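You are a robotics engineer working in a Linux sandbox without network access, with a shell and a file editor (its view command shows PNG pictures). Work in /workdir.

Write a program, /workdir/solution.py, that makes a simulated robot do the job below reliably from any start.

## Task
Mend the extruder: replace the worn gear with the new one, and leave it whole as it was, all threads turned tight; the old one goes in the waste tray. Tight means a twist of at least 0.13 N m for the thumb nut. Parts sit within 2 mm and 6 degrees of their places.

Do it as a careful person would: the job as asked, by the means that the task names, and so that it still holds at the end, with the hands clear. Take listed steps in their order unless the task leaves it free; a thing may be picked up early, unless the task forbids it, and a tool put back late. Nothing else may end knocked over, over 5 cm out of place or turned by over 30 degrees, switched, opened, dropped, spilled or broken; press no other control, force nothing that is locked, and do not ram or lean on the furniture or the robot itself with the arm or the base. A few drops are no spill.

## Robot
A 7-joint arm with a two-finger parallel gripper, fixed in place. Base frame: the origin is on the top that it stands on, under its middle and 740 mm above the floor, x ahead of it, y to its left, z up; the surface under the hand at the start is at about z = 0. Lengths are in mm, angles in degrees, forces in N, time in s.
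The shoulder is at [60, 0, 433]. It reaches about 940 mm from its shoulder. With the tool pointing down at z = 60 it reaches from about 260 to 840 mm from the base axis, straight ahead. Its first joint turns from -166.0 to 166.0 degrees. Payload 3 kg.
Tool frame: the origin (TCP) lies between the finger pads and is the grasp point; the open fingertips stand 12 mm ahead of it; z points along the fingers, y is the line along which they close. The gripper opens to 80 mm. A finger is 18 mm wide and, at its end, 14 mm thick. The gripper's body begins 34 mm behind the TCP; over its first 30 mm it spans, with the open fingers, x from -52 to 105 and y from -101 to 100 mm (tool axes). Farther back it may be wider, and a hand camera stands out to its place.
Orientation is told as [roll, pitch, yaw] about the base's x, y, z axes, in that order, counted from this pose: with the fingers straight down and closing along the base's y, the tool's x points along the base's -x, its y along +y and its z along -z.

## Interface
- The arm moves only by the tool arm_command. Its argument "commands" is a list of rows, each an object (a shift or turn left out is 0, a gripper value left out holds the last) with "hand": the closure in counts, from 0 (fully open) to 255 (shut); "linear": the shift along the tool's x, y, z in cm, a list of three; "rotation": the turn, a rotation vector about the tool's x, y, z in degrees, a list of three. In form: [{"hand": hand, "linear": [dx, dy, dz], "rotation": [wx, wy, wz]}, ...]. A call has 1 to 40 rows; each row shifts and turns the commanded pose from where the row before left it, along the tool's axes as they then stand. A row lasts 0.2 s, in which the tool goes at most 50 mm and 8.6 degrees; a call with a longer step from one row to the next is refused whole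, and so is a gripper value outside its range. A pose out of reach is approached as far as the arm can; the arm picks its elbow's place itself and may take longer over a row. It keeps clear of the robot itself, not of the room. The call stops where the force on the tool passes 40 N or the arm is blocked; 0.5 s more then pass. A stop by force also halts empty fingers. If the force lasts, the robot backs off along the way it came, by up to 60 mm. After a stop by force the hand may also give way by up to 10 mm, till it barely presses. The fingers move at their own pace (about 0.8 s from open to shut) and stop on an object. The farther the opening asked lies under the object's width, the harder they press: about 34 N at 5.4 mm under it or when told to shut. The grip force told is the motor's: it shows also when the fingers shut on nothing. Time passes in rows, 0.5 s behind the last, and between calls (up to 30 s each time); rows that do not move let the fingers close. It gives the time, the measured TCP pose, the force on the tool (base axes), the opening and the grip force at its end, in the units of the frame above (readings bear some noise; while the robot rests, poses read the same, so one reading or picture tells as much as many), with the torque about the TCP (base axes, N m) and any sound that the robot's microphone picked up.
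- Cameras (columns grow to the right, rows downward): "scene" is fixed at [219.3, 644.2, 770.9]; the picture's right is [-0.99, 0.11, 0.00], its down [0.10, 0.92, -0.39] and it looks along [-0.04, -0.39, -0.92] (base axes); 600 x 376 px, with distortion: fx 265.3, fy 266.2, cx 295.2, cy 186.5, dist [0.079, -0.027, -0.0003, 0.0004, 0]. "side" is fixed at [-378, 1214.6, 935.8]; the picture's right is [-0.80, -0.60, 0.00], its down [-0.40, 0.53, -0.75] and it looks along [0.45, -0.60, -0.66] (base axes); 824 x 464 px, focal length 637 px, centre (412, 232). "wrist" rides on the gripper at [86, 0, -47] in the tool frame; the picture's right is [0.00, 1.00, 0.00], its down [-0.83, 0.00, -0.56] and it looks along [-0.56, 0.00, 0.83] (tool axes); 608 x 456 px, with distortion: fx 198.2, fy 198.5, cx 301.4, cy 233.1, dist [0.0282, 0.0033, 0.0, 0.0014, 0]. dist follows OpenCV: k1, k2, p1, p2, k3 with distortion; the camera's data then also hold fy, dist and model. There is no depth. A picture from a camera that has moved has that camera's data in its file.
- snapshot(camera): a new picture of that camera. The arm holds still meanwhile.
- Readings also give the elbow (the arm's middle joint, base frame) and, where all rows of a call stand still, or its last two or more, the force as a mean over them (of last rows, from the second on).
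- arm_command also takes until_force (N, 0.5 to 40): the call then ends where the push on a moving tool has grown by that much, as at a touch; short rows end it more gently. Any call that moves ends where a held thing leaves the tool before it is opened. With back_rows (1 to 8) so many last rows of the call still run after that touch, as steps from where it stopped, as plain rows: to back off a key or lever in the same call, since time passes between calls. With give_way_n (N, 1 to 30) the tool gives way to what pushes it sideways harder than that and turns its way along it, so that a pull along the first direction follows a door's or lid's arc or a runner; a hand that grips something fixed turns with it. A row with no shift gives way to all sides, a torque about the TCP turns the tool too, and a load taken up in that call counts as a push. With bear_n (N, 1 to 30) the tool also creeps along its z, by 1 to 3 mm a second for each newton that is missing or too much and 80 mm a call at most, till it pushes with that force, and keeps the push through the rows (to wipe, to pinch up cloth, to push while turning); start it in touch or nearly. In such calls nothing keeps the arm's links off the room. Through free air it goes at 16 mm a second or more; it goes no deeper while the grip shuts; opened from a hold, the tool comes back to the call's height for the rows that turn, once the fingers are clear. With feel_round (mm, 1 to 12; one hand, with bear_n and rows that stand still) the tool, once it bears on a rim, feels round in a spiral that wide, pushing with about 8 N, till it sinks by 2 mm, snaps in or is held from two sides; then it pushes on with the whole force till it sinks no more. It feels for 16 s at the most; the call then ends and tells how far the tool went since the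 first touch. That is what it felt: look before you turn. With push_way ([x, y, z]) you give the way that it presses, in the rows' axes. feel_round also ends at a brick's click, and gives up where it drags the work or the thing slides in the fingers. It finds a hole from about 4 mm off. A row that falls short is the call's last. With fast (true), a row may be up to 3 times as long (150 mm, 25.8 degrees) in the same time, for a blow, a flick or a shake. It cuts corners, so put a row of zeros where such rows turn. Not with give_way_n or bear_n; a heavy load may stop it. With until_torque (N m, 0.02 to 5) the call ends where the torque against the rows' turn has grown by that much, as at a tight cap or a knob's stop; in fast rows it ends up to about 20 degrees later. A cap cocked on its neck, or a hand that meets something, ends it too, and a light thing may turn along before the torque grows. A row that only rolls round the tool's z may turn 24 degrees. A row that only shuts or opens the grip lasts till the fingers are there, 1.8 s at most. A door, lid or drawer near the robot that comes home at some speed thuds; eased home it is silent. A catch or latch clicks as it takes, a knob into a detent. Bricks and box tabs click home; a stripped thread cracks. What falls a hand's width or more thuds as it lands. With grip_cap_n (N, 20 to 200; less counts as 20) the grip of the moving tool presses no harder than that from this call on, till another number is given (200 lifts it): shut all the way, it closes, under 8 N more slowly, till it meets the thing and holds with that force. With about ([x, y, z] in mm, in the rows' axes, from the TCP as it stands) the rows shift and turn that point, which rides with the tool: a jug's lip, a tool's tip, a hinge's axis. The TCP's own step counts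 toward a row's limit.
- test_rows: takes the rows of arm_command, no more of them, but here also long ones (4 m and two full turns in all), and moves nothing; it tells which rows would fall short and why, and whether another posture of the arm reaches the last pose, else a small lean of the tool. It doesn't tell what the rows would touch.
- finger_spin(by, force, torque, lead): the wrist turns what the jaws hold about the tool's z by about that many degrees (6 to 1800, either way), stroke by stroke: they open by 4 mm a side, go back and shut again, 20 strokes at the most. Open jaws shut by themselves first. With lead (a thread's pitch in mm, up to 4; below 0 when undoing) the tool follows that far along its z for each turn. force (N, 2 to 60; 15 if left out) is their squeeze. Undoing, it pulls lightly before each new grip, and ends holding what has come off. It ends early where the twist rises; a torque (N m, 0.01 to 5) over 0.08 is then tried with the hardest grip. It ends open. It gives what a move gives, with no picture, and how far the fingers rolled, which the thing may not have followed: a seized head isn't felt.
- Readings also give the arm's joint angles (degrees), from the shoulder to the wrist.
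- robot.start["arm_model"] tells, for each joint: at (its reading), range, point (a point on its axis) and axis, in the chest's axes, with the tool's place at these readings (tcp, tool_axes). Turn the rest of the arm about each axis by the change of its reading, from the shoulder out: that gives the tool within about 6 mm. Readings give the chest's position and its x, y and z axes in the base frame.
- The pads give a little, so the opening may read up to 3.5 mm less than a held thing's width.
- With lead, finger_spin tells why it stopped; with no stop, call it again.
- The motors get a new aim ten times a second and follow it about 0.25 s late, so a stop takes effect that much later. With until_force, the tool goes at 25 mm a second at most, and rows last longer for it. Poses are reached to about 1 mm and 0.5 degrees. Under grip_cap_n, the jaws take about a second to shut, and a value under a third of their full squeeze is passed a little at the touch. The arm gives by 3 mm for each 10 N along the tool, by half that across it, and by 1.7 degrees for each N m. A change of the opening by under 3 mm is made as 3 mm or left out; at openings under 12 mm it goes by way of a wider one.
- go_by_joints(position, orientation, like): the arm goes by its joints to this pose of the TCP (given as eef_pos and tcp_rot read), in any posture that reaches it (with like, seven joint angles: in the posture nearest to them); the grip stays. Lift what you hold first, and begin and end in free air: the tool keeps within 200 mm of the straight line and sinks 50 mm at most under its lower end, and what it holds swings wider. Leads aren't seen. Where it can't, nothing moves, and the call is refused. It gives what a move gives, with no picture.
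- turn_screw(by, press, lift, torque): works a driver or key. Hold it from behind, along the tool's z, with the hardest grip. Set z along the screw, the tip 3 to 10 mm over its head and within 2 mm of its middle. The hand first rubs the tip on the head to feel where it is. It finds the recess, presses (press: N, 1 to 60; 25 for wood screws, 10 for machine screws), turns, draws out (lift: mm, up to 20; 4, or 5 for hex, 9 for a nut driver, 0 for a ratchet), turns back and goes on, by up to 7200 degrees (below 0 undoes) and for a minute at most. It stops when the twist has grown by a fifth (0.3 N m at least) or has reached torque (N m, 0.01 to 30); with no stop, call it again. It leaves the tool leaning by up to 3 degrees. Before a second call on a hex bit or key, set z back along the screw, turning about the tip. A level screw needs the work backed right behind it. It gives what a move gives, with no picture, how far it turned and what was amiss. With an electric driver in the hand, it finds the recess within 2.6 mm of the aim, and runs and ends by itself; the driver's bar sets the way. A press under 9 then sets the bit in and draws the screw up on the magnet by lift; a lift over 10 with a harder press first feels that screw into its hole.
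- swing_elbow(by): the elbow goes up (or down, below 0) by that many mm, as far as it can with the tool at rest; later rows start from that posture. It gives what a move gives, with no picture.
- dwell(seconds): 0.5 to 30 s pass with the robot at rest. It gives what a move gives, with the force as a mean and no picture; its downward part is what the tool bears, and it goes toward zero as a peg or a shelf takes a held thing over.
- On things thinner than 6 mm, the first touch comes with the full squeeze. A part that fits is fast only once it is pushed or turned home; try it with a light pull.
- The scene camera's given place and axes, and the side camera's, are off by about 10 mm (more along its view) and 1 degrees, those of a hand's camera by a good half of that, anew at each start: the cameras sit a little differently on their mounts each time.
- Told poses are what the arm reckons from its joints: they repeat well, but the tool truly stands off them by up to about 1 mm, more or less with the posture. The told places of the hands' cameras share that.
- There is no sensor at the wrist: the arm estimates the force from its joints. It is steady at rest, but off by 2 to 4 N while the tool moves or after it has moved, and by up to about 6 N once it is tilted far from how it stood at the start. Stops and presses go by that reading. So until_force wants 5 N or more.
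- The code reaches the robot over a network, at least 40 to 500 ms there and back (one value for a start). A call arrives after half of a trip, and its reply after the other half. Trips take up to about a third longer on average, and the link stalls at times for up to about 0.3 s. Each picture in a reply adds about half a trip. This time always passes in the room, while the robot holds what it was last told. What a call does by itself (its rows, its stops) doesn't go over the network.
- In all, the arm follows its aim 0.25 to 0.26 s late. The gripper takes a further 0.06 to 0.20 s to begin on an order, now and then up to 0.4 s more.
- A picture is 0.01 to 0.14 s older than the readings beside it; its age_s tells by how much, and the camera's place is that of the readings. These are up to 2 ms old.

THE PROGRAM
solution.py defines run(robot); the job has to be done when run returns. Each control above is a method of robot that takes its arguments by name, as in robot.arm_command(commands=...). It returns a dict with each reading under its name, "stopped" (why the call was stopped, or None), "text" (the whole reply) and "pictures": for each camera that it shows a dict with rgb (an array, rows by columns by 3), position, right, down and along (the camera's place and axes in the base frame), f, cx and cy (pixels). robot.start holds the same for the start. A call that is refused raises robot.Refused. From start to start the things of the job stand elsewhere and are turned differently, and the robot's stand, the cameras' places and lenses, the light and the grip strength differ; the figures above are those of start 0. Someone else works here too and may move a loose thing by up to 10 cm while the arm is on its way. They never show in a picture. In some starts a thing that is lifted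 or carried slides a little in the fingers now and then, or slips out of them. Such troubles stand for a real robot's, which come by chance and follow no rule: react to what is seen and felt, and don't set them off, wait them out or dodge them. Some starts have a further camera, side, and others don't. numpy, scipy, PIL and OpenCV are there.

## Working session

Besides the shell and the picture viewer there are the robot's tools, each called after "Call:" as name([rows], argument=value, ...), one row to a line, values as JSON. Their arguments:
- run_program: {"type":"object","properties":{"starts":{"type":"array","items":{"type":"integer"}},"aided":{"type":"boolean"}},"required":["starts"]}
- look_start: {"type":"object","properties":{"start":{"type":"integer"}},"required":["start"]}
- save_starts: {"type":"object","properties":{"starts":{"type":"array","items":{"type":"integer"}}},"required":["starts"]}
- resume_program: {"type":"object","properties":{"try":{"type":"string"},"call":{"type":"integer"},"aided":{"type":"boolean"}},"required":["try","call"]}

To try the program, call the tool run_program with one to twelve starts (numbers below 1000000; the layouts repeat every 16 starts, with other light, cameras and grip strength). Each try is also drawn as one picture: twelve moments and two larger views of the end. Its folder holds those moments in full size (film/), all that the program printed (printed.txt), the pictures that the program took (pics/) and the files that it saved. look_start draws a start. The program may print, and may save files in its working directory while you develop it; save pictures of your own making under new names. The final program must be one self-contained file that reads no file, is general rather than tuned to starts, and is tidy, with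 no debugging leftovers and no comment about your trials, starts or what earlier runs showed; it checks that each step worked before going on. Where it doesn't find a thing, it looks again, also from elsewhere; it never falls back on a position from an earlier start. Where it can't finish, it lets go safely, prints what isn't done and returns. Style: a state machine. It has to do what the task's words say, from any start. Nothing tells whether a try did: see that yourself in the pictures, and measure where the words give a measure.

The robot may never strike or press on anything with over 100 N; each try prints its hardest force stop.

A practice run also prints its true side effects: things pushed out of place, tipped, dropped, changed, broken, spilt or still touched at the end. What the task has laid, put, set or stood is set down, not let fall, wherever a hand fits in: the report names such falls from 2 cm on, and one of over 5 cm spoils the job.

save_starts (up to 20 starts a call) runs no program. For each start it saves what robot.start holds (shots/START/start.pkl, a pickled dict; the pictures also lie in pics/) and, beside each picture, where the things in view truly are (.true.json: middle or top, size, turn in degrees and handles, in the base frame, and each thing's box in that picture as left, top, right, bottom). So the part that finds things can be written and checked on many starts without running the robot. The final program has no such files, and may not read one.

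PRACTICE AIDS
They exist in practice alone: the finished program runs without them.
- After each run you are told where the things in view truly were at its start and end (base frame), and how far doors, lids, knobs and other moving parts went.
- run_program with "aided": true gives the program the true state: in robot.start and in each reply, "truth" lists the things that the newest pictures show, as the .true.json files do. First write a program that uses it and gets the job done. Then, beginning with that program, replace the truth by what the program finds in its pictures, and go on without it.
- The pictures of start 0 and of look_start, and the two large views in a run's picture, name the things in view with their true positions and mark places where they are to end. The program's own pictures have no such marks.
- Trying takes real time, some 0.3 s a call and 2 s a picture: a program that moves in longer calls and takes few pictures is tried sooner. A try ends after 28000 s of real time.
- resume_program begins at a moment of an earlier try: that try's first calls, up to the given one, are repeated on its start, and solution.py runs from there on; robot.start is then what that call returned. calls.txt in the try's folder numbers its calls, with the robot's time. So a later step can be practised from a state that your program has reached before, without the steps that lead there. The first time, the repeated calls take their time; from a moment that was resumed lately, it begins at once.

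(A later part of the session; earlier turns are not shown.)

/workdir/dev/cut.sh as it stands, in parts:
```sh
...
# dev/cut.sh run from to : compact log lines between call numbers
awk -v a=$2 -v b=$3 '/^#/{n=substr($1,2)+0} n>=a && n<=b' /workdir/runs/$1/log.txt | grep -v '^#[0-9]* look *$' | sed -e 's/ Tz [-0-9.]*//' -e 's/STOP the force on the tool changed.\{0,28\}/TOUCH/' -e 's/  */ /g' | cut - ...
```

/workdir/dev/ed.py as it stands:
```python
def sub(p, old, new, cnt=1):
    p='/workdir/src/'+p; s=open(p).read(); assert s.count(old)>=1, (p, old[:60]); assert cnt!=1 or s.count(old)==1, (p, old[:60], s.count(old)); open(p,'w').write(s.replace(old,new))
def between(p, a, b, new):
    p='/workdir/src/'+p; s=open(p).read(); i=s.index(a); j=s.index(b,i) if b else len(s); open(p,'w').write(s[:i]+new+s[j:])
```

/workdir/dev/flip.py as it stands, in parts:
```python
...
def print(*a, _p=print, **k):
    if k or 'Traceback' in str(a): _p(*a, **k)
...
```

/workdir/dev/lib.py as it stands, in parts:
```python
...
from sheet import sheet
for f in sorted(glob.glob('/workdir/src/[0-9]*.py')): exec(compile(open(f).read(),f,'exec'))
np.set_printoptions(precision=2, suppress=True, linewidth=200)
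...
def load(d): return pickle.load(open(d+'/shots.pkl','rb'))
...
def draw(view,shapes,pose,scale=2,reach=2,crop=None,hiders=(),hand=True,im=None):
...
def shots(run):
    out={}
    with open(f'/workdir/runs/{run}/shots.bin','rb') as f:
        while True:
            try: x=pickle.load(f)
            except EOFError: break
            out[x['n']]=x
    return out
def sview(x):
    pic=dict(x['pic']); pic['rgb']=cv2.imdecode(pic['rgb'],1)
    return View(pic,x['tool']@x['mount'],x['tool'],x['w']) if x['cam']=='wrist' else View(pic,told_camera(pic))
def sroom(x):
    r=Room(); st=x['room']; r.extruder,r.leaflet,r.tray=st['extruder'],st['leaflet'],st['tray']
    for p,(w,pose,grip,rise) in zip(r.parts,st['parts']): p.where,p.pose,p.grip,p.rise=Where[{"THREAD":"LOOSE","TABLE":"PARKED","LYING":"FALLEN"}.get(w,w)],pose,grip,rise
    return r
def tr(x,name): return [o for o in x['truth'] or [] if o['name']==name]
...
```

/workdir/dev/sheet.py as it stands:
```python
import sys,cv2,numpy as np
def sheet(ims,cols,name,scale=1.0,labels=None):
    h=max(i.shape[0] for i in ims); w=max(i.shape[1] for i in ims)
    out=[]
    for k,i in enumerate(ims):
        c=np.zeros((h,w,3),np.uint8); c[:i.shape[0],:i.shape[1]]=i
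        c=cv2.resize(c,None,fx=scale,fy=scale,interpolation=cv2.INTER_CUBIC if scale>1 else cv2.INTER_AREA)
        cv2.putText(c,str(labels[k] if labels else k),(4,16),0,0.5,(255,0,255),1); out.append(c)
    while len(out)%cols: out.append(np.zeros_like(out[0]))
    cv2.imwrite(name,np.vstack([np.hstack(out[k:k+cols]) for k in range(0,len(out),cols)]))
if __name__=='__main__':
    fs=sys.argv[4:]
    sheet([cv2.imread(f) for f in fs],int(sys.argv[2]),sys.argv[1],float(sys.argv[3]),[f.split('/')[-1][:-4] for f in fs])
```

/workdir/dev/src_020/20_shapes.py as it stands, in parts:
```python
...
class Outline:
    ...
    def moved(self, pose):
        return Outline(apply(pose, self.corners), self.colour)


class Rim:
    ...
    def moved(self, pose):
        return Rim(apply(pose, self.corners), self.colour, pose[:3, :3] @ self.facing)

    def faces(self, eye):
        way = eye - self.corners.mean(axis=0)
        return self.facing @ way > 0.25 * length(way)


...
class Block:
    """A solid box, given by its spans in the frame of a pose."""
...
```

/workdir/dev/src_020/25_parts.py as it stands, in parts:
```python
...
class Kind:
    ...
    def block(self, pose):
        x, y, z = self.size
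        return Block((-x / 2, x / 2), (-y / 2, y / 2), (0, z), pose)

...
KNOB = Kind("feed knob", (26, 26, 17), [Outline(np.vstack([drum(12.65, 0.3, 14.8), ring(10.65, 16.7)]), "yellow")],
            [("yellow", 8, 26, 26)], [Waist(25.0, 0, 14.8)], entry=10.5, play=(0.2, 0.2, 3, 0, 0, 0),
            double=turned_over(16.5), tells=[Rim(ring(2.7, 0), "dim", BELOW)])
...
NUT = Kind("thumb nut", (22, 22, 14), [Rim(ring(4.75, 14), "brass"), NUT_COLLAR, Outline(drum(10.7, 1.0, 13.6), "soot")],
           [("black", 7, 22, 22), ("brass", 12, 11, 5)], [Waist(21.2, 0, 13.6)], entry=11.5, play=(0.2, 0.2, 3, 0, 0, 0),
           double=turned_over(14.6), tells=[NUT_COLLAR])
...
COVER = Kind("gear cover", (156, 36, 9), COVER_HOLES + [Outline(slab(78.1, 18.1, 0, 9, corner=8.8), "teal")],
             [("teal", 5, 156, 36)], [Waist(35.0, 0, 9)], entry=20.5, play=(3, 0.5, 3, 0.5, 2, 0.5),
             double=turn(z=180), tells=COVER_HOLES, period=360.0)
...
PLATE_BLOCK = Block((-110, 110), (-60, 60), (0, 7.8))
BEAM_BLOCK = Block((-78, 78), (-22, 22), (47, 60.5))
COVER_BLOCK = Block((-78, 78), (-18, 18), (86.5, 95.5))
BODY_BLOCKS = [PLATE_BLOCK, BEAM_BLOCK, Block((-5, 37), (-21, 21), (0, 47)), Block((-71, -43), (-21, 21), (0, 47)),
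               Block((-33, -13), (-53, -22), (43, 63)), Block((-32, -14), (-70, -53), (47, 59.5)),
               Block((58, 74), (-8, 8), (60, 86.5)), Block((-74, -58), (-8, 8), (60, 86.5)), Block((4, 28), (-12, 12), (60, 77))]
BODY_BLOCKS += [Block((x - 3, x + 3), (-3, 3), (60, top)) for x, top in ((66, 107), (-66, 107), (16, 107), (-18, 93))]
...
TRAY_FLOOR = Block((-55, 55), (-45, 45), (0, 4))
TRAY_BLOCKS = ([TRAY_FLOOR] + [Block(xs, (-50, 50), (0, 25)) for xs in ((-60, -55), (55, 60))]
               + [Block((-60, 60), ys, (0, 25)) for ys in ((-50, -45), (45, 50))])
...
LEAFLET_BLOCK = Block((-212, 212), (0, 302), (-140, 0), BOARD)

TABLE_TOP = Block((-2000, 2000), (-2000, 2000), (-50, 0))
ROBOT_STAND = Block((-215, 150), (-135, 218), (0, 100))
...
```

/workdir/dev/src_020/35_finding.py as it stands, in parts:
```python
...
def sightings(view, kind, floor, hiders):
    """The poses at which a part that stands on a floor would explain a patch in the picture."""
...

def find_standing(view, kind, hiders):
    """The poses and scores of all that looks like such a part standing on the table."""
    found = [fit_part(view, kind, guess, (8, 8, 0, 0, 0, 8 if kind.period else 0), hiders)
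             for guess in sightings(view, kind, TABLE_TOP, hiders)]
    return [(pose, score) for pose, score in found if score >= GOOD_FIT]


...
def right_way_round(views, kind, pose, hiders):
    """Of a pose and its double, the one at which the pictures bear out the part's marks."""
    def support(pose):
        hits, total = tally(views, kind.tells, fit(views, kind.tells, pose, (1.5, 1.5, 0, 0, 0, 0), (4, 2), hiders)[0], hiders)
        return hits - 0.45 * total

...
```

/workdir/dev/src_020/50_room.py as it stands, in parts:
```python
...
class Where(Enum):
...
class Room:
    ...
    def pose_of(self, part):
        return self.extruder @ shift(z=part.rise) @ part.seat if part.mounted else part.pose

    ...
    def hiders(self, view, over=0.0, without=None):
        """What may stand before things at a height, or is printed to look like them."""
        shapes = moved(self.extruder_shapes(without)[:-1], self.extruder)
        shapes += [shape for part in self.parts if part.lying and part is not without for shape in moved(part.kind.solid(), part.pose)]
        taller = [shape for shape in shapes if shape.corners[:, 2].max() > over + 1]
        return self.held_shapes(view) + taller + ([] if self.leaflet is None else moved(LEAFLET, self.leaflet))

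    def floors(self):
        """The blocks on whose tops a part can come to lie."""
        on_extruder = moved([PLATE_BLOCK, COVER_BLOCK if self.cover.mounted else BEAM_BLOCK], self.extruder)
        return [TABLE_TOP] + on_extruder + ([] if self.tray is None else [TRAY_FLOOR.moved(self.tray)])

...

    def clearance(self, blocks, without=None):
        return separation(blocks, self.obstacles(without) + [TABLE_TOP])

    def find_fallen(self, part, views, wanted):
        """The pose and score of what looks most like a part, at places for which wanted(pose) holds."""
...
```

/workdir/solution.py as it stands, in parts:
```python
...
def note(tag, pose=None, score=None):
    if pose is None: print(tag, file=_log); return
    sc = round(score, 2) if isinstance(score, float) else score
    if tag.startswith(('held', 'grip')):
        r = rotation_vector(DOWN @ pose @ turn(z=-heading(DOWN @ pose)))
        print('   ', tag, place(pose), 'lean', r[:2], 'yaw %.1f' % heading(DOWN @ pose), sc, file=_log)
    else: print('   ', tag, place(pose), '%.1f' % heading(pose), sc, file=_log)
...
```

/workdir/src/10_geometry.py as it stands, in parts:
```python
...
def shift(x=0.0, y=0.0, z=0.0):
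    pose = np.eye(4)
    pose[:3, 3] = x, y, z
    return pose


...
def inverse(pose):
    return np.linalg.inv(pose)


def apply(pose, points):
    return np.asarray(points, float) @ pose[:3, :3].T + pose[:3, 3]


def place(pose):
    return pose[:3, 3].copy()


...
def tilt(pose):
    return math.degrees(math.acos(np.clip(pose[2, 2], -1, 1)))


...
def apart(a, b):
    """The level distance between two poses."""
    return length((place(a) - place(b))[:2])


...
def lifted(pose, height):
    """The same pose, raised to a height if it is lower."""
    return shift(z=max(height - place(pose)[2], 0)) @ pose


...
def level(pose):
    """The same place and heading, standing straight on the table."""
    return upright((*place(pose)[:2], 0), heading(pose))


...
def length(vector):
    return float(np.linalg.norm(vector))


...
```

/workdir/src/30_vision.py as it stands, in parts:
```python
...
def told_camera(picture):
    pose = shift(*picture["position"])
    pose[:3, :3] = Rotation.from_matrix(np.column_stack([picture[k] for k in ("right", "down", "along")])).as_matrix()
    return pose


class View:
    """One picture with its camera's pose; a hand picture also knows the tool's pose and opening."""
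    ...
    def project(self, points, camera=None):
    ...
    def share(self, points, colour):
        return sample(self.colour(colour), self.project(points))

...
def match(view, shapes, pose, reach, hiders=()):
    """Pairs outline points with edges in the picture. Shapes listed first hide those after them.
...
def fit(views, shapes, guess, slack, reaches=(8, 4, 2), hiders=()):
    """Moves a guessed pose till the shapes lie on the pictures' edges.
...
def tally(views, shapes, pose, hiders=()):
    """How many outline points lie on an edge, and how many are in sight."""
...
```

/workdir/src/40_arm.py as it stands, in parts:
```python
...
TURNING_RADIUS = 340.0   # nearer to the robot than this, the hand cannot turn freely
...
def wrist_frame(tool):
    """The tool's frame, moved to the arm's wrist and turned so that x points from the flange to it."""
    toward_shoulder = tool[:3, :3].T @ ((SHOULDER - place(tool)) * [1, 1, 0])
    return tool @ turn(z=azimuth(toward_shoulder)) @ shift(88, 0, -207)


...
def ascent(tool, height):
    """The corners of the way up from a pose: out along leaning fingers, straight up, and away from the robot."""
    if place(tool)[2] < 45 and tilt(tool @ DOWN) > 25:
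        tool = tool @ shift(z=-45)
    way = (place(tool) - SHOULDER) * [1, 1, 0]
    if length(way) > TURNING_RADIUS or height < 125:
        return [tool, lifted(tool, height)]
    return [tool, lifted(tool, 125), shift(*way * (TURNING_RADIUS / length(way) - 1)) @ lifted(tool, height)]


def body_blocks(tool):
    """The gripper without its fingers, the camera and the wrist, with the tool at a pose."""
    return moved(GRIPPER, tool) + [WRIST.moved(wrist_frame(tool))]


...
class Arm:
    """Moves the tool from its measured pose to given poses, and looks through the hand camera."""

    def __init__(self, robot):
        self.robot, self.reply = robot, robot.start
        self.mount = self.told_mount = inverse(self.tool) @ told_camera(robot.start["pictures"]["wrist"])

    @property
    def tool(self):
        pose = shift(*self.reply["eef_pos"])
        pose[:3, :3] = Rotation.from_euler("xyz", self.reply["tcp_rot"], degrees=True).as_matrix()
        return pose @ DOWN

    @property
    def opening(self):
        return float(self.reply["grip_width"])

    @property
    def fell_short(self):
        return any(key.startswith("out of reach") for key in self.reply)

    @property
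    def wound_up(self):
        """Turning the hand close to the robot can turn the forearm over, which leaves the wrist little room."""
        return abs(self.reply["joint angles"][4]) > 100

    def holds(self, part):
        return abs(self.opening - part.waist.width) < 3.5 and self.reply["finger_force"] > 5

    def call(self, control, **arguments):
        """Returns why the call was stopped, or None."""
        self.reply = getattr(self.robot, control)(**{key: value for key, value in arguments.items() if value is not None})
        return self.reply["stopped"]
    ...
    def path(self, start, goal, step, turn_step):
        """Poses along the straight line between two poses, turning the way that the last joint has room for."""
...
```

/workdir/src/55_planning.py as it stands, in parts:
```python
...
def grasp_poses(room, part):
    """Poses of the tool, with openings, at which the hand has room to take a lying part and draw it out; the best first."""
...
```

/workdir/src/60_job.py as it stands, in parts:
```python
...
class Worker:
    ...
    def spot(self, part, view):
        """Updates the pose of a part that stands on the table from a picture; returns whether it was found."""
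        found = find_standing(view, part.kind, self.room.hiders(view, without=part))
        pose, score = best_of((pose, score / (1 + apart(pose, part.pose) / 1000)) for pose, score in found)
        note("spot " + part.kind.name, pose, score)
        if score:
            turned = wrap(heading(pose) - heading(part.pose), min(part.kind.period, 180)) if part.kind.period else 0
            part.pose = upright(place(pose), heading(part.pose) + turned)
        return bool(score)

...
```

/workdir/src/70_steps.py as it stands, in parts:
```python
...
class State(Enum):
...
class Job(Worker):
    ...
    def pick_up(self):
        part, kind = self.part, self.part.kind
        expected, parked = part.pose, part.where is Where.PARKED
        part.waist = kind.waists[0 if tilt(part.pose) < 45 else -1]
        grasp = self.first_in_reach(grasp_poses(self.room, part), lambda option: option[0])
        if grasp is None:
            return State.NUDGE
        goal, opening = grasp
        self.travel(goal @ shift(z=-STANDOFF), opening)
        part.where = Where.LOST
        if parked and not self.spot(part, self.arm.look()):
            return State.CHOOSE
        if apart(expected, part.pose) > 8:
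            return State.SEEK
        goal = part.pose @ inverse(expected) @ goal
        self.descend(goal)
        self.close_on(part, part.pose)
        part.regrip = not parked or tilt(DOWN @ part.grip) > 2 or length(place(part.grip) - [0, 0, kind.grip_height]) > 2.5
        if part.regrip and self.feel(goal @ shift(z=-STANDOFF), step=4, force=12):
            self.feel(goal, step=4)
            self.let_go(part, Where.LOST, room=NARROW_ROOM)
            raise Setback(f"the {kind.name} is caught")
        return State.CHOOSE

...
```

```bash
cd /workdir; bash dev/st.sh $(ls runs | tail -2) | cut -c1-900
```

```text
--- 025_start1

#24 DROP feed knob t: unwind; #48 seen 0° (92,-131,8) 1.0 P; refit 0.24; 
#80 DROP feed knob p: #94 seen 0° (-56,-48,16) 0.96 F; NUDGE 10/40; #116 seen 0° (-56,-48,16) 0.97 F; set 47/7; #149 seen 0° (0,-194,8) 1.0 P; 
#157 DROP -- done: unwind; 
#185 DROP new gear t: unwind; #206 seen 180° (6,-77,11) 0.86 F; set 34/95; #247 seen 90° (-101,-197,25) 0.94 F; set 48/18; #285 seen 0° (-98,-195,11) 0.9 P; 
#298 DROP new gear p: #319 seen 180° (-21,-155,10) 0.91 F; set 35/94; #362 seen 90° (-96,-195,25) 0.92 F; set 47/16; #400 seen 0° (-99,-193,11) 0.9 P; 
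#408 DROP -- done: 
#436 DROP thumb nut t: #465 seen 2° (106,-150,8) 0.88 P; 
#481 DROP thumb nut p: #495 seen nothing; [TRUE 0° (-66,0,102)]L; [TRUE 0° (-22,-42,69)]L; #513 seen nothing; [TRUE 0° (-22,-42,69)]L; #541 seen nothing; #563 seen nothing; [TRUE 0° (-22,-42,69)]L; #578 seen nothing; [TRUE 0° (-65,0,101)]L; [TRUE 0° (-21,-42,68)]L; !!#578 the thumb nut was not found; #595 seen nothing; [TRUE 0° (-21,-42,68)]L; #613 seen nothing; [TRUE 0° (-22,-42,69)]L; #638 seen nothing; #673 seen nothing; !!#673 the thumb nut was not found; #693 seen nothing; [TRUE 0° (-22,-42,69)]L; #711 seen nothing; [TRUE 0° (-65,0,102)]L; #737 seen nothing; #758 seen nothing; [TRUE 0° (-65,0,101)]L; [TRUE 0° (-21,-42,68)]L; !!#758 the thumb nut was not found; #775 seen nothing; [TRUE 0° (-21,-42,68)]L; #793 seen nothing; [TRUE 0° (-22,-42,69)]L; #815 seen nothing; #850 seen nothing; #873 seen nothing; !!#873 the thumb nut was not found; #893 seen nothing; [TRUE 0° (-22,-42,69)]L; #
#1033 DROP -- GIVE_UP:
--- 025_start5

#25 DROP feed knob t: #47 seen 0° (-40,-155,8) 1.0 P; refit -0.0; 
#80 DROP feed knob p: #107 seen 90° (-42,-354,12) 0.99 F; set 48/39; #145 seen 180° (-17,-197,8) 0.98 F; set 48/108; #183 seen 90° (-8,-204,12) 0.97 F; set 48/39; #221 seen 0° (-7,-196,8) 1.0 P; 
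#230 DROP -- done: !!#246 the arm does not reach that far; unwind; unwind; #285 seen 0° (257,-97,11) 0.92 P; unwind; 
#305 DROP new gear t: #327 seen 0° (-9,-159,11) 0.94 P; 
#340 DROP new gear p: #361 seen 180° (32,-105,10) 0.92 F; set 64/113; #400 seen 180° (-83,-177,10) 0.91 F; set 63/90; #438 seen 90° (-98,-196,25) 0.94 F; set 52/26; #476 seen 0° (-104,-194,11) 0.92 P; 
#484 DROP -- done: 
#512 DROP thumb nut t: unwind; #543 seen 3° (104,-135,8) 0.83 P; 
#559 DROP thumb nut p: #573 seen 2° (-17,-17,103) 0.84 F; #607 seen 2° (80,-195,8) 0.83 P; 
#620 DROP thumb nut p: #634 seen nothing; #665 seen nothing; #697 seen nothing; #713 seen nothing; [TRUE 0° (-65,-1,102)]L; !!#713 the thumb nut was not found; #726 seen nothing; [TRUE 0° (-65,-1,102)]L; !!#747 the arm was stopped: stopped in row 21: the force on the ; #783 seen nothing; #812 seen nothing; #828 seen nothing; [TRUE 0° (-65,-1,102)]L; !!#828 the thumb nut was not found; #841 seen nothing; [TRUE 0° (-65,-1,102)]L; #872 seen nothing; #904 seen nothing; !!#908 the thumb nut was not found; #921 seen nothing; [TRUE 0° (-65,-1,102)]L; #952 seen nothing; #984 seen nothing; #1007 seen nothing; !!#1007 the thumb nut was not found; #1040 seen nothing; #1068 seen nothing; [TRUE 0° (-65,-1,102)]L; !!#1068 the thumb nut was not found; 
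#1068 DROP -- GIVE_UP:
```

```bash
cd /workdir; f() { awk -v a=$2 -v b=$3 '/^#/{n=substr($1,2)+0} n>=a && n<=b' runs/$1/log.txt | grep -v -e '^#[0-9]* look *$' -e "every row" -e '  track' | sed -e 's/ Tz [-0-9.]*//' -e 's/STOP the force on the tool changed.\{0,28\}/TOUCH/' -e 's/  */ /g' -e "s/'out of reach, approached as far as the arm can'//" -e 's/(1 is at the shoulder)//' | cut -c1-${4:-210}; }; f 025_start5 236 256; f 025_start5 740 749; grep -n 'glimpse\|examined' runs/025_start5/log.txt | sed -n '/./p' | awk -F: '$1>900 && $1<1150' | grep -v ' 0.0$' | cut -c1-90 | head
```

```text
#236 arm 11 7.0 t506 p 327.2 341.6 26.1 r -0.2 -0.4 60.0 F -1.0 2.3 1.3 w 25.0 32.0 J 0 -9 -1 knob[(327,342,21,143,0)]
#237 arm 24 7.0 t510 p 327.7 341.7 14.0 r -0.2 -0.4 60.0 F -1.2 1.9 1.3 w 25.0 32.0 J 0 -9 -2 STOP stopped in row 16: the force on the tool changed by as much knob[(328,342,9,143,0)]
#238 arm 3 t512 p 327.7 341.7 14.0 r -0.2 -0.4 60.0 F -1.1 2.0 1.1 w 46.8 0.1 J 0 -9 -2 
#239 arm 5 t514 p 327.7 342.0 69.8 r 0.1 0.0 60.0 F -1.1 0.2 -1.1 w 46.8 0.2 J 1 -9 3 
 spot feed knob [327.82 341.79 0. ] 59.8 1.0
== CHOOSE feed knob
== PICK_UP new gear
#242 arm 6 t516 p 327.6 342.1 149.9 r 0.1 0.0 60.0 F -1.3 1.1 -2.1 w 46.8 0.1 J 6 -7 14 
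#243 arm 11 t519 p 376.5 123.2 149.5 r -0.2 -0.3 49.0 F -1.4 3.1 -0.5 w 46.8 0.0 J 2 -4 4 
#244 arm 7 15 t524 p 285.7 88.1 125.4 r 0.2 0.0 48.6 F -0.7 3.1 -0.2 w 46.8 0.1 J -38 -58 -12 
#245 arm 5 15 t525 p 285.8 88.2 123.3 r 0.2 0.0 48.6 F -1.2 2.7 0.8 w 46.8 0.1 J -39 -57 -13 {: "row 1 (row 1: the arm would meet the robot's body; short by 26.0 mm and 0.0 degrees)"} 
#246 arm 5 15 t526 p 285.6 88.0 123.1 r 0.2 0.0 48.6 F -1.2 2.7 0.5 w 46.8 0.1 J -39 -57 -13 {: "row 1 (row 1: the arm would meet the robot's body; short by 27.0 mm and 0.0 degrees)"} 
!! the arm does not reach that far
== RECOVER new gear
#247 arm 7 t528 p 376.8 123.8 150.2 r 0.2 0.1 48.6 F -2.2 0.2 -0.2 w 46.8 0.1 J 21 -30 7 
== CHOOSE new gear
== PICK_UP new gear
#249 arm 7 t531 p 377.3 122.6 150.2 r 0.0 0.2 18.7 F -1.2 2.2 -0.9 w 46.8 0.1 J 15 -24 6 
#250 arm 7 15 t537 p 286.3 87.7 124.5 r -0.2 -0.4 18.7 F -1.4 2.5 -0.6 w 46.8 0.0 J 29 -101 8 
#251 arm 5 15 t540 p 285.2 88.2 69.9 r 0.0 0.0 18.8 F -1.4 2.3 1.3 w 46.8 0.1 J 28 -118 18 new[(214,93,11,89,0)]
 spot new gear [214.54 92.22 0. ] 118.8 0.78
== SEEK new gear
 glimpse [214.43 91.28 0. ] 121.2 0.91
#254 arm 4 t543 p 285.2 88.2 69.9 r 0.0 0.0 18.7 F -1.4 2.3 1.2 w 46.8 0.1 J 28 -118 18 
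#255 arm 5 t545 p 286.2 87.6 124.4 r 0.0 0.0 18.7 F -0.8 1.5 -0.9 w 46.8 0.0 J 28 -99 8 
#256 arm 7 t547 p 375.3 125.1 150.1 r 0.0 0.3 18.9 F -2.5 1.8 -1.3 w 46.8 0.1 J 43 -54 13 
#740 arm 15 t1726 p 557.7 380.7 220.6 r 0.4 0.1 44.6 F -1.2 2.3 0.4 w 80.0 0.0 J 3 -2 40 
 on axis thumb nut None 0.00
 glimpse [0. 0. 0.] -0.0 0.0
#742 test {'would fall short': "row 4, 5, 6, 7 (row 4: the arm would meet the robot's body; short by 26.0 mm and 0.0 degrees; another posture of the arm reaches the last pose)"}
#744 arm 15 t1731 p 324.6 347.9 329.6 r 0.3 -0.1 -45.3 F -1.3 2.3 0.3 w 80.0 0.0 J 3 0 43 
 on axis thumb nut -0.8249045079886912 -0.01
 glimpse [ 599.39 -252.11 13.43] -136.3 0.37
#747 arm 25 t1737 p 558.5 -171.8 309.5 r -0.2 -0.2 -105.6 F -2.0 2.8 0.0 w 80.0 0.0 J -32 5 43 STOP stopped in row 21: the force on the tool passed its limit at 
!! the arm was stopped: stopped in row 21: the force on the tool passed its limit at 40 N (the readings are from after the stop); the commanded pose is now the measured one
== RECOVER thumb nut
== CHOOSE thumb nut
== SEEK thumb nut
 on axis thumb nut None 0.00
 glimpse [0. 0. 0.] -0.0 0.0
934:    glimpse [1399.15 1005.53   -1.  ] 136.5 0.45
962:    glimpse [473.29 250.83 106.6 ] 133.3 0.65
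983:    glimpse [489.45 275.96 106.6 ] 45.5 0.42
1034:    glimpse [ 599.39 -252.11   13.43] -136.3 0.37
1074:    glimpse [746.41 364.25  10.7 ] 54.6 0.44
1109:    glimpse [695.44 436.87  13.6 ] -34.8 0.47
1137:    glimpse [473.11 253.42 106.63] 119.3 0.6
```

```bash
cd /workdir/dev; cat > t39.py <<'E'
from lib import *
ims=[]
for s in (5,4):
    st=pickle.load(open(f'../shots/{s}/start.pkl','rb'))
    for name,p in st['pictures'].items():
        if name=='wrist': continue
        v=View(p,told_camera(p)); im=np.ascontiguousarray(p['rgb'][...,::-1])
        if s==5:
            for q in ((558,-172,297),(558,-172,0)): cv2.circle(im,tuple(v.project(np.array(q,float)).astype(int).tolist()),5,(255,0,255),2)
        ims.append(cv2.resize(im,(560,int(560*im.shape[0]/im.shape[1]))))
S=shots('025_start5'); ims.append(cv2.resize(cv2.imdecode(S[745]['pic']['rgb'],1)[...,::-1],(468,351)))
sheet(ims,2,'../v/a.png')
E
python3 t39.py
```

```text
(no output)
```

View /workdir/v/a.png

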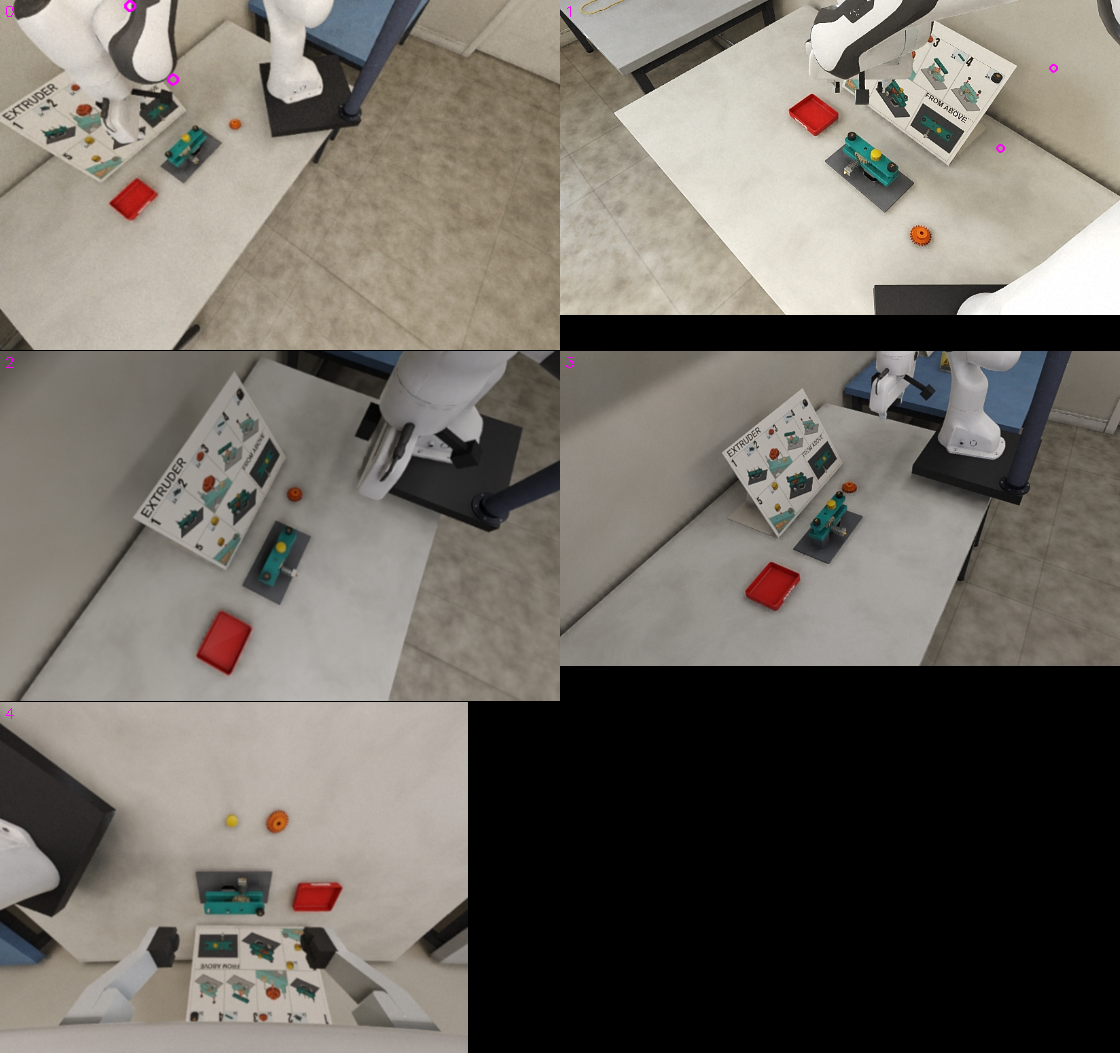

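```bash
cd /workdir/dev; python3 - <<'E'
from ed import *
sub('25_parts.py','''BODY_BLOCKS = [PLATE_BLOCK, BEAM_BLOCK, Block((-5, 37), (-21, 21), (0, 47)), Block((-71, -43), (-21, 21), (0, 47)),
               Block((-33, -13), (-53, -22), (43, 63)), Block((-32, -14), (-70, -53), (47, 59.5)),
''','''HOT_END_BLOCK = Block((-33, -13), (-53, -22), (43, 62.5))
BODY_BLOCKS = [PLATE_BLOCK, BEAM_BLOCK, HOT_END_BLOCK, Block((-32, -14), (-70, -53), (47, 59.5)),
               Block((-5, 37), (-21, 21), (0, 47)), Block((-71, -43), (-21, 21), (0, 47)),
''')
between('25_parts.py','TABLE_TOP = ','SHOULDER','''# The extruder stands along the table, with the leaflet and then the wall behind it.
WORK_AREA = Block((-500, 500), (-480, 230), (-50, 0))
WALL = Block((-900, 900), (310, 600), (0, 900))

TABLE_TOP = Block((-2000, 2000), (-2000, 2000), (-50, 0))
ROBOT_STAND = [Block((-215, 150), (-135, 218), (0, 100)), Block((-215, -70), (-135, 218), (0, 900))]
''')
between('50_room.py','    def floors(self):','    def clearance(','''    @property
    def work_area(self):
        return WORK_AREA.moved(level(self.extruder))

    def floors(self):
        """The blocks on whose tops a part can come to lie."""
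        on_extruder = moved([PLATE_BLOCK, HOT_END_BLOCK, COVER_BLOCK if self.cover.mounted else BEAM_BLOCK], self.extruder)
        return [self.work_area] + on_extruder + ([] if self.tray is None else [TRAY_FLOOR.moved(self.tray)])

    def obstacles(self, without=None):
        """All that stands on and about the table."""
        blocks = ROBOT_STAND + [part.kind.block(self.pose_of(part)) for part in self.parts
                                if (part.mounted or part.lying) and part is not without and self.extruder is not None]
        for pose, own in ((self.extruder, BODY_BLOCKS + [WALL]), (self.leaflet, [LEAFLET_BLOCK]), (self.tray, TRAY_BLOCKS)):
            blocks += [] if pose is None else moved(own, pose)
        return blocks

''')
sub('35_finding.py','def find_standing(view, kind, hiders):','def find_standing(view, kind, table, hiders):')
sub('35_finding.py','sightings(view, kind, TABLE_TOP, hiders)]','sightings(view, kind, table, hiders)]')
sub('60_job.py','find_standing(view, part.kind, self.room.hiders','find_standing(view, part.kind, self.room.work_area, self.room.hiders')
between('40_arm.py','    if length(way) > TURNING_RADIUS or','def body_blocks','''    headroom = np.interp(length(way), (180, 240, 300), (60, 95, 125))
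    if length(way) > TURNING_RADIUS or height < headroom:
        return [tool, lifted(tool, height)]
    return [tool, lifted(tool, headroom), shift(*way * (TURNING_RADIUS / length(way) - 1)) @ lifted(tool, height)]


''')
sub('70_steps.py','''        if apart(expected, part.pose) > 8:
            return State.SEEK
''','''        if apart(expected, part.pose) > 8:
            part.where = Where.LOST if kind is COVER else Where.PARKED
            return State.CHOOSE
''')
E
cat > t40.py <<'E'
from lib import *
import re
ims=[]
for run in ['025_start5','022_start4','021_start5']:
    S=shots(run); looks=[]
    for line in open(f'../runs/{run}/log.txt'):
        m=re.match(r'#(\d+) look',line)
        if m: looks.append(int(m[1]))
        if 'glimpse' in line: looks=[]
        if 'examined' in line and 'tilt 90' in line and 'gear' not in line:
            x=S[looks[-1]]; r=sroom(x); name=line.split('examined ')[1].split(' tilt')[0]
            part=[p for p in r.parts if p.kind.name==name and p.where is Where.LOST][0]; kind=part.kind
            views=[sview(S[n]) for n in looks]; rough=shift(*np.mean([place(v.tool) for v in views],0))
            pose,score=r.find_fallen(part,views,lambda s: apart(s,rough)<20+kind.size[0]/2)
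            res=[]
            for p in (pose,pose@kind.double):
                q=fit(views,kind.tells,p,(1.5,1.5,0,0,0,0),(4,2))[0]; res.append((tally(views,kind.tells,q),tally(views,kind.shapes,fit(views,kind.shapes,p,(1,1,1,2,2,0))[0])))
            print(run,looks[-1],name,res)
            if len(ims)<16 and looks[-1] in (107,183) or name=='thumb nut':
                for v in views: ims.append(draw(v,kind.tells,pose,scale=3,crop=(place(pose@kind.middle),60),hand=False))
sheet(ims,8,'../v/a.png')
E
python3 t40.py
```

```text
025_start5 107 feed knob [((0, 32), (143, 144)), ((0, 32), (143, 144))]
025_start5 183 feed knob [((9, 16), (141, 144)), ((0, 16), (135, 144))]
022_start4 191 feed knob [((16, 16), (146, 146)), ((0, 16), (133, 145))]
022_start4 301 feed knob [((16, 16), (146, 146)), ((0, 16), (140, 145))]
021_start5 153 thumb nut [((12, 16), (130, 152)), ((11, 16), (127, 152))]
021_start5 258 thumb nut [((14, 16), (129, 152)), ((12, 16), (124, 152))]
```

View /workdir/v/a.png

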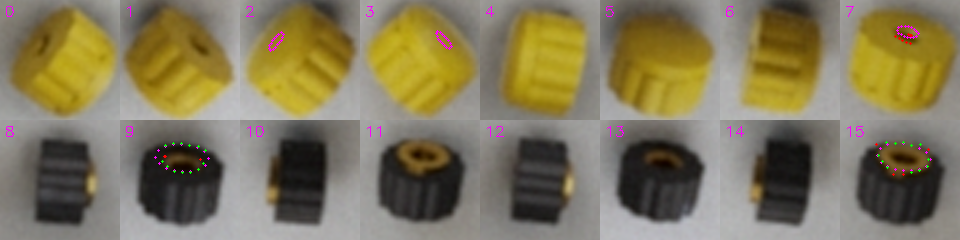

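```bash
cd /workdir/dev; python3 - <<'E'
from ed import *
between('35_finding.py','    def support(pose):',None,'''    def edges(pose):
        hits, total = tally(views, kind.tells, fit(views, kind.tells, pose, (1.5, 1.5, 0, 0, 0, 0), (4, 2), hiders)[0], hiders)
        return hits - 0.45 * total

    def contrast(pose):
        mark = kind.tells[0]
        steps = [[view.share(apply(pose, mark.corners * scale), mark.colour).mean() for scale in (0.3, 0.6, 0.9, 2.2)]
                 for view in views if mark.moved(pose).faces(place(view.pose))]
        return float(np.mean(np.array(steps) @ [1, 1, 1, -3])) if steps else 0.0

    on_its_side = kind in (KNOB, NUT) and abs(tilt(pose) - 90) < 25
    return max((pose, pose @ kind.double), key=contrast if on_its_side else edges)


''')
E
python3 - <<'E'
s=open('/workdir/dev/t40.py').read()
a=s.index("                q=fit(");b=s.index("            print(run")
s=s[:a]+"""                mark=kind.tells[0]
                steps = [[view.share(apply(p, mark.corners * scale), mark.colour).mean() for scale in (0.3, 0.6, 0.9, 2.2)] for view in views if mark.moved(p).faces(place(view.pose))]
                res.append(round(float(np.mean(np.array(steps) @ [1, 1, 1, -3])),2))
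"""+s[b:]
open('/workdir/dev/t40.py','w').write(s)
E
python3 t40.py; python3 - <<'E'
import sys; sys.path.insert(0,'/workdir/dev')
from lib import *
S=shots('025_start1'); looks=[n for n in sorted(S) if 482<n<=495]; print(looks)
x=S[495]; r=sroom(x); part=r.nuts[0]
for n in looks[:1]:
    p,s=r.find_fallen(part,[sview(S[n])],lambda s:True); print('glimpse',apply(inverse(r.extruder),place(p@NUT.middle)),s)
views=[sview(S[n]) for n in looks[-4:]]; rough=shift(*np.mean([place(v.tool) for v in views],0))
part.pose,s=r.find_fallen(part,views,lambda s:apart(s,rough)<31); print(apply(inverse(r.extruder),place(part.pose@NUT.middle)),tilt(part.pose),s)
part.where=Where.FALLEN; g=next(grasp_poses(r,part),None); print(g and (inverse(r.extruder)@g[0]))
E
```

```text
025_start5 107 feed knob [0.11, -0.01]
025_start5 183 feed knob [0.29, -0.05]
022_start4 191 feed knob [0.72, -0.12]
022_start4 301 feed knob [0.25, -0.07]
021_start5 153 thumb nut [2.91, 1.9]
021_start5 258 thumb nut [2.82, 1.88]
[483, 486, 489, 492, 495]
glimpse [-17.25 -39.28  97.82] 0.6057142857142858
[ 474.52 -231.19    7.17] 0.0 0.0
None
```

```bash
cd /workdir/dev; cat > t41.py <<'E'
from lib import *
S=shots('025_start1'); x=S[495]; r=sroom(x); part=r.nuts[0]; views=[sview(S[n]) for n in (486,489,492,495)]
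c=np.array(tr(x,'thumb nut')[0]['centre']); c=min([np.array(o['centre']) for o in tr(x,'thumb nut')],key=lambda c:c[2]); P=shift(*c)@shift(z=-7)
floor=r.floors()[2]; hid=r.hiders(views[0],floor.top,without=part); print(len(hid),[round(h.corners[:,2].max(),1) for h in hid])
for v in views: print([apply(inverse(r.extruder),place(s)).round() for s in sightings(v,NUT,floor,hid)])
print(fit(views,NUT.shapes,P,(2,2,2,0,0,0),(4,2),hid)[1])
sheet([draw(v,NUT.shapes,P,scale=3,crop=(c,110),hand=False,hiders=hid) for v in views],4,'../v/a.png')
E
python3 t41.py
```

```text
7 [np.float64(108.9), np.float64(95.3), np.float64(75.0), np.float64(85.5), np.float64(76.8), np.float64(63.3), np.float64(269.1)]
[array([-18., -40.,  63.])]
[]
[]
[array([ -9., -38.,  63.]), array([-19., -42.,  63.])]
0.8
```

View /workdir/v/a.png

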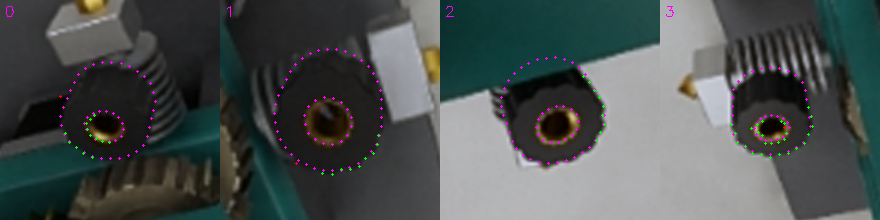

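```bash
cd /workdir/dev; sed -i 's/shape.corners\[:, 2\].max() > over + 1\]/shape.corners[:, 2].max() > over + 2]/' ../src/50_room.py; cat >> t41.py <<'E'
rough=shift(*c); part.pose,s=r.find_fallen(part,views,lambda s:apart(s,rough)<31); print(apply(inverse(r.extruder),place(part.pose@NUT.middle)),tilt(part.pose),s)
part.where=Where.FALLEN; g=next(grasp_poses(r,part),None); print(g and (inverse(r.extruder)@g[0]))
E
python3 t41.py | tail -6; cat > final.py <<'E'
# builds the clean solution: no notes, no wrapper
import glob,re,ast
text=''.join(open(f).read() for f in sorted(glob.glob('/workdir/src/[0-9]*.py')))
text=open('/workdir/dev/header.txt').read()+''.join(l for l in text.splitlines(True) if not re.match(r'\s*note\(',l))
text=re.sub(r'\n{4,}','\n\n\n',text); text=re.sub(r'\n+(# -{20,})',r'\n\n\n\1',text).rstrip()+'\n'
tree=ast.parse(text); assert 'note(' not in text
names=[n.name for n in ast.walk(tree) if isinstance(n,(ast.FunctionDef,ast.ClassDef))]+[t.id for n in tree.body if isinstance(n,ast.Assign) for t in n.targets if isinstance(t,ast.Name)]
print('used once:',[n for n in names if len(re.findall(r'\b'+n+r'\b',text))==1])
print('colours:',{c:text.count(f'"{c}"') for c in re.findall(r'name == "(\w+)"',text)})
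print('lines',text.count('\n'),'longest',max(map(len,text.splitlines())))
open('/workdir/solution.py','w').write(text)
E
cat > header.txt <<'E'
"""Mends the extruder: swaps its worn gear for the new one.

The feed knob, the two thumb nuts and the cover come off and are parked on the table, the worn gear
goes to the waste tray, and the new gear and the other parts go back on, the nuts turned tight.

Things are found by fitting models of their shapes to the hand camera's pictures. The job is a state
machine (class Job): each step is checked by sight or by feel, and after each one the next is chosen
from where the parts then are, so that a part that was moved or has fallen is fetched back.
"""
E
python3 final.py
```

```text
0.7336956521739131
[-22.31 -41.85  70.09] 2.233940008309395 0.6941935483870968
[[  0.15   0.99   0.03 -22.15]
 [  0.93  -0.15   0.32 -41.88]
 [  0.33  -0.02  -0.95  79.17]
 [  0.     0.     0.     1.  ]]
used once: ['survey', 'choose', 'seek', 'take_hold', 'unscrew', 'lift_off', 'discard', 'pick_up', 'line_up', 'push_home', 'screw_on', 'tighten', 'inspect']
colours: {'teal': 10, 'yellow': 6, 'brass': 4, 'orange': 3, 'red': 3, 'beige': 3, 'black': 5, 'dim': 3, 'soot': 2, 'shade': 2, 'dark': 2, 'grey': 2, 'pale': 3, 'wrist': 4}
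lines 1916 longest 136
```

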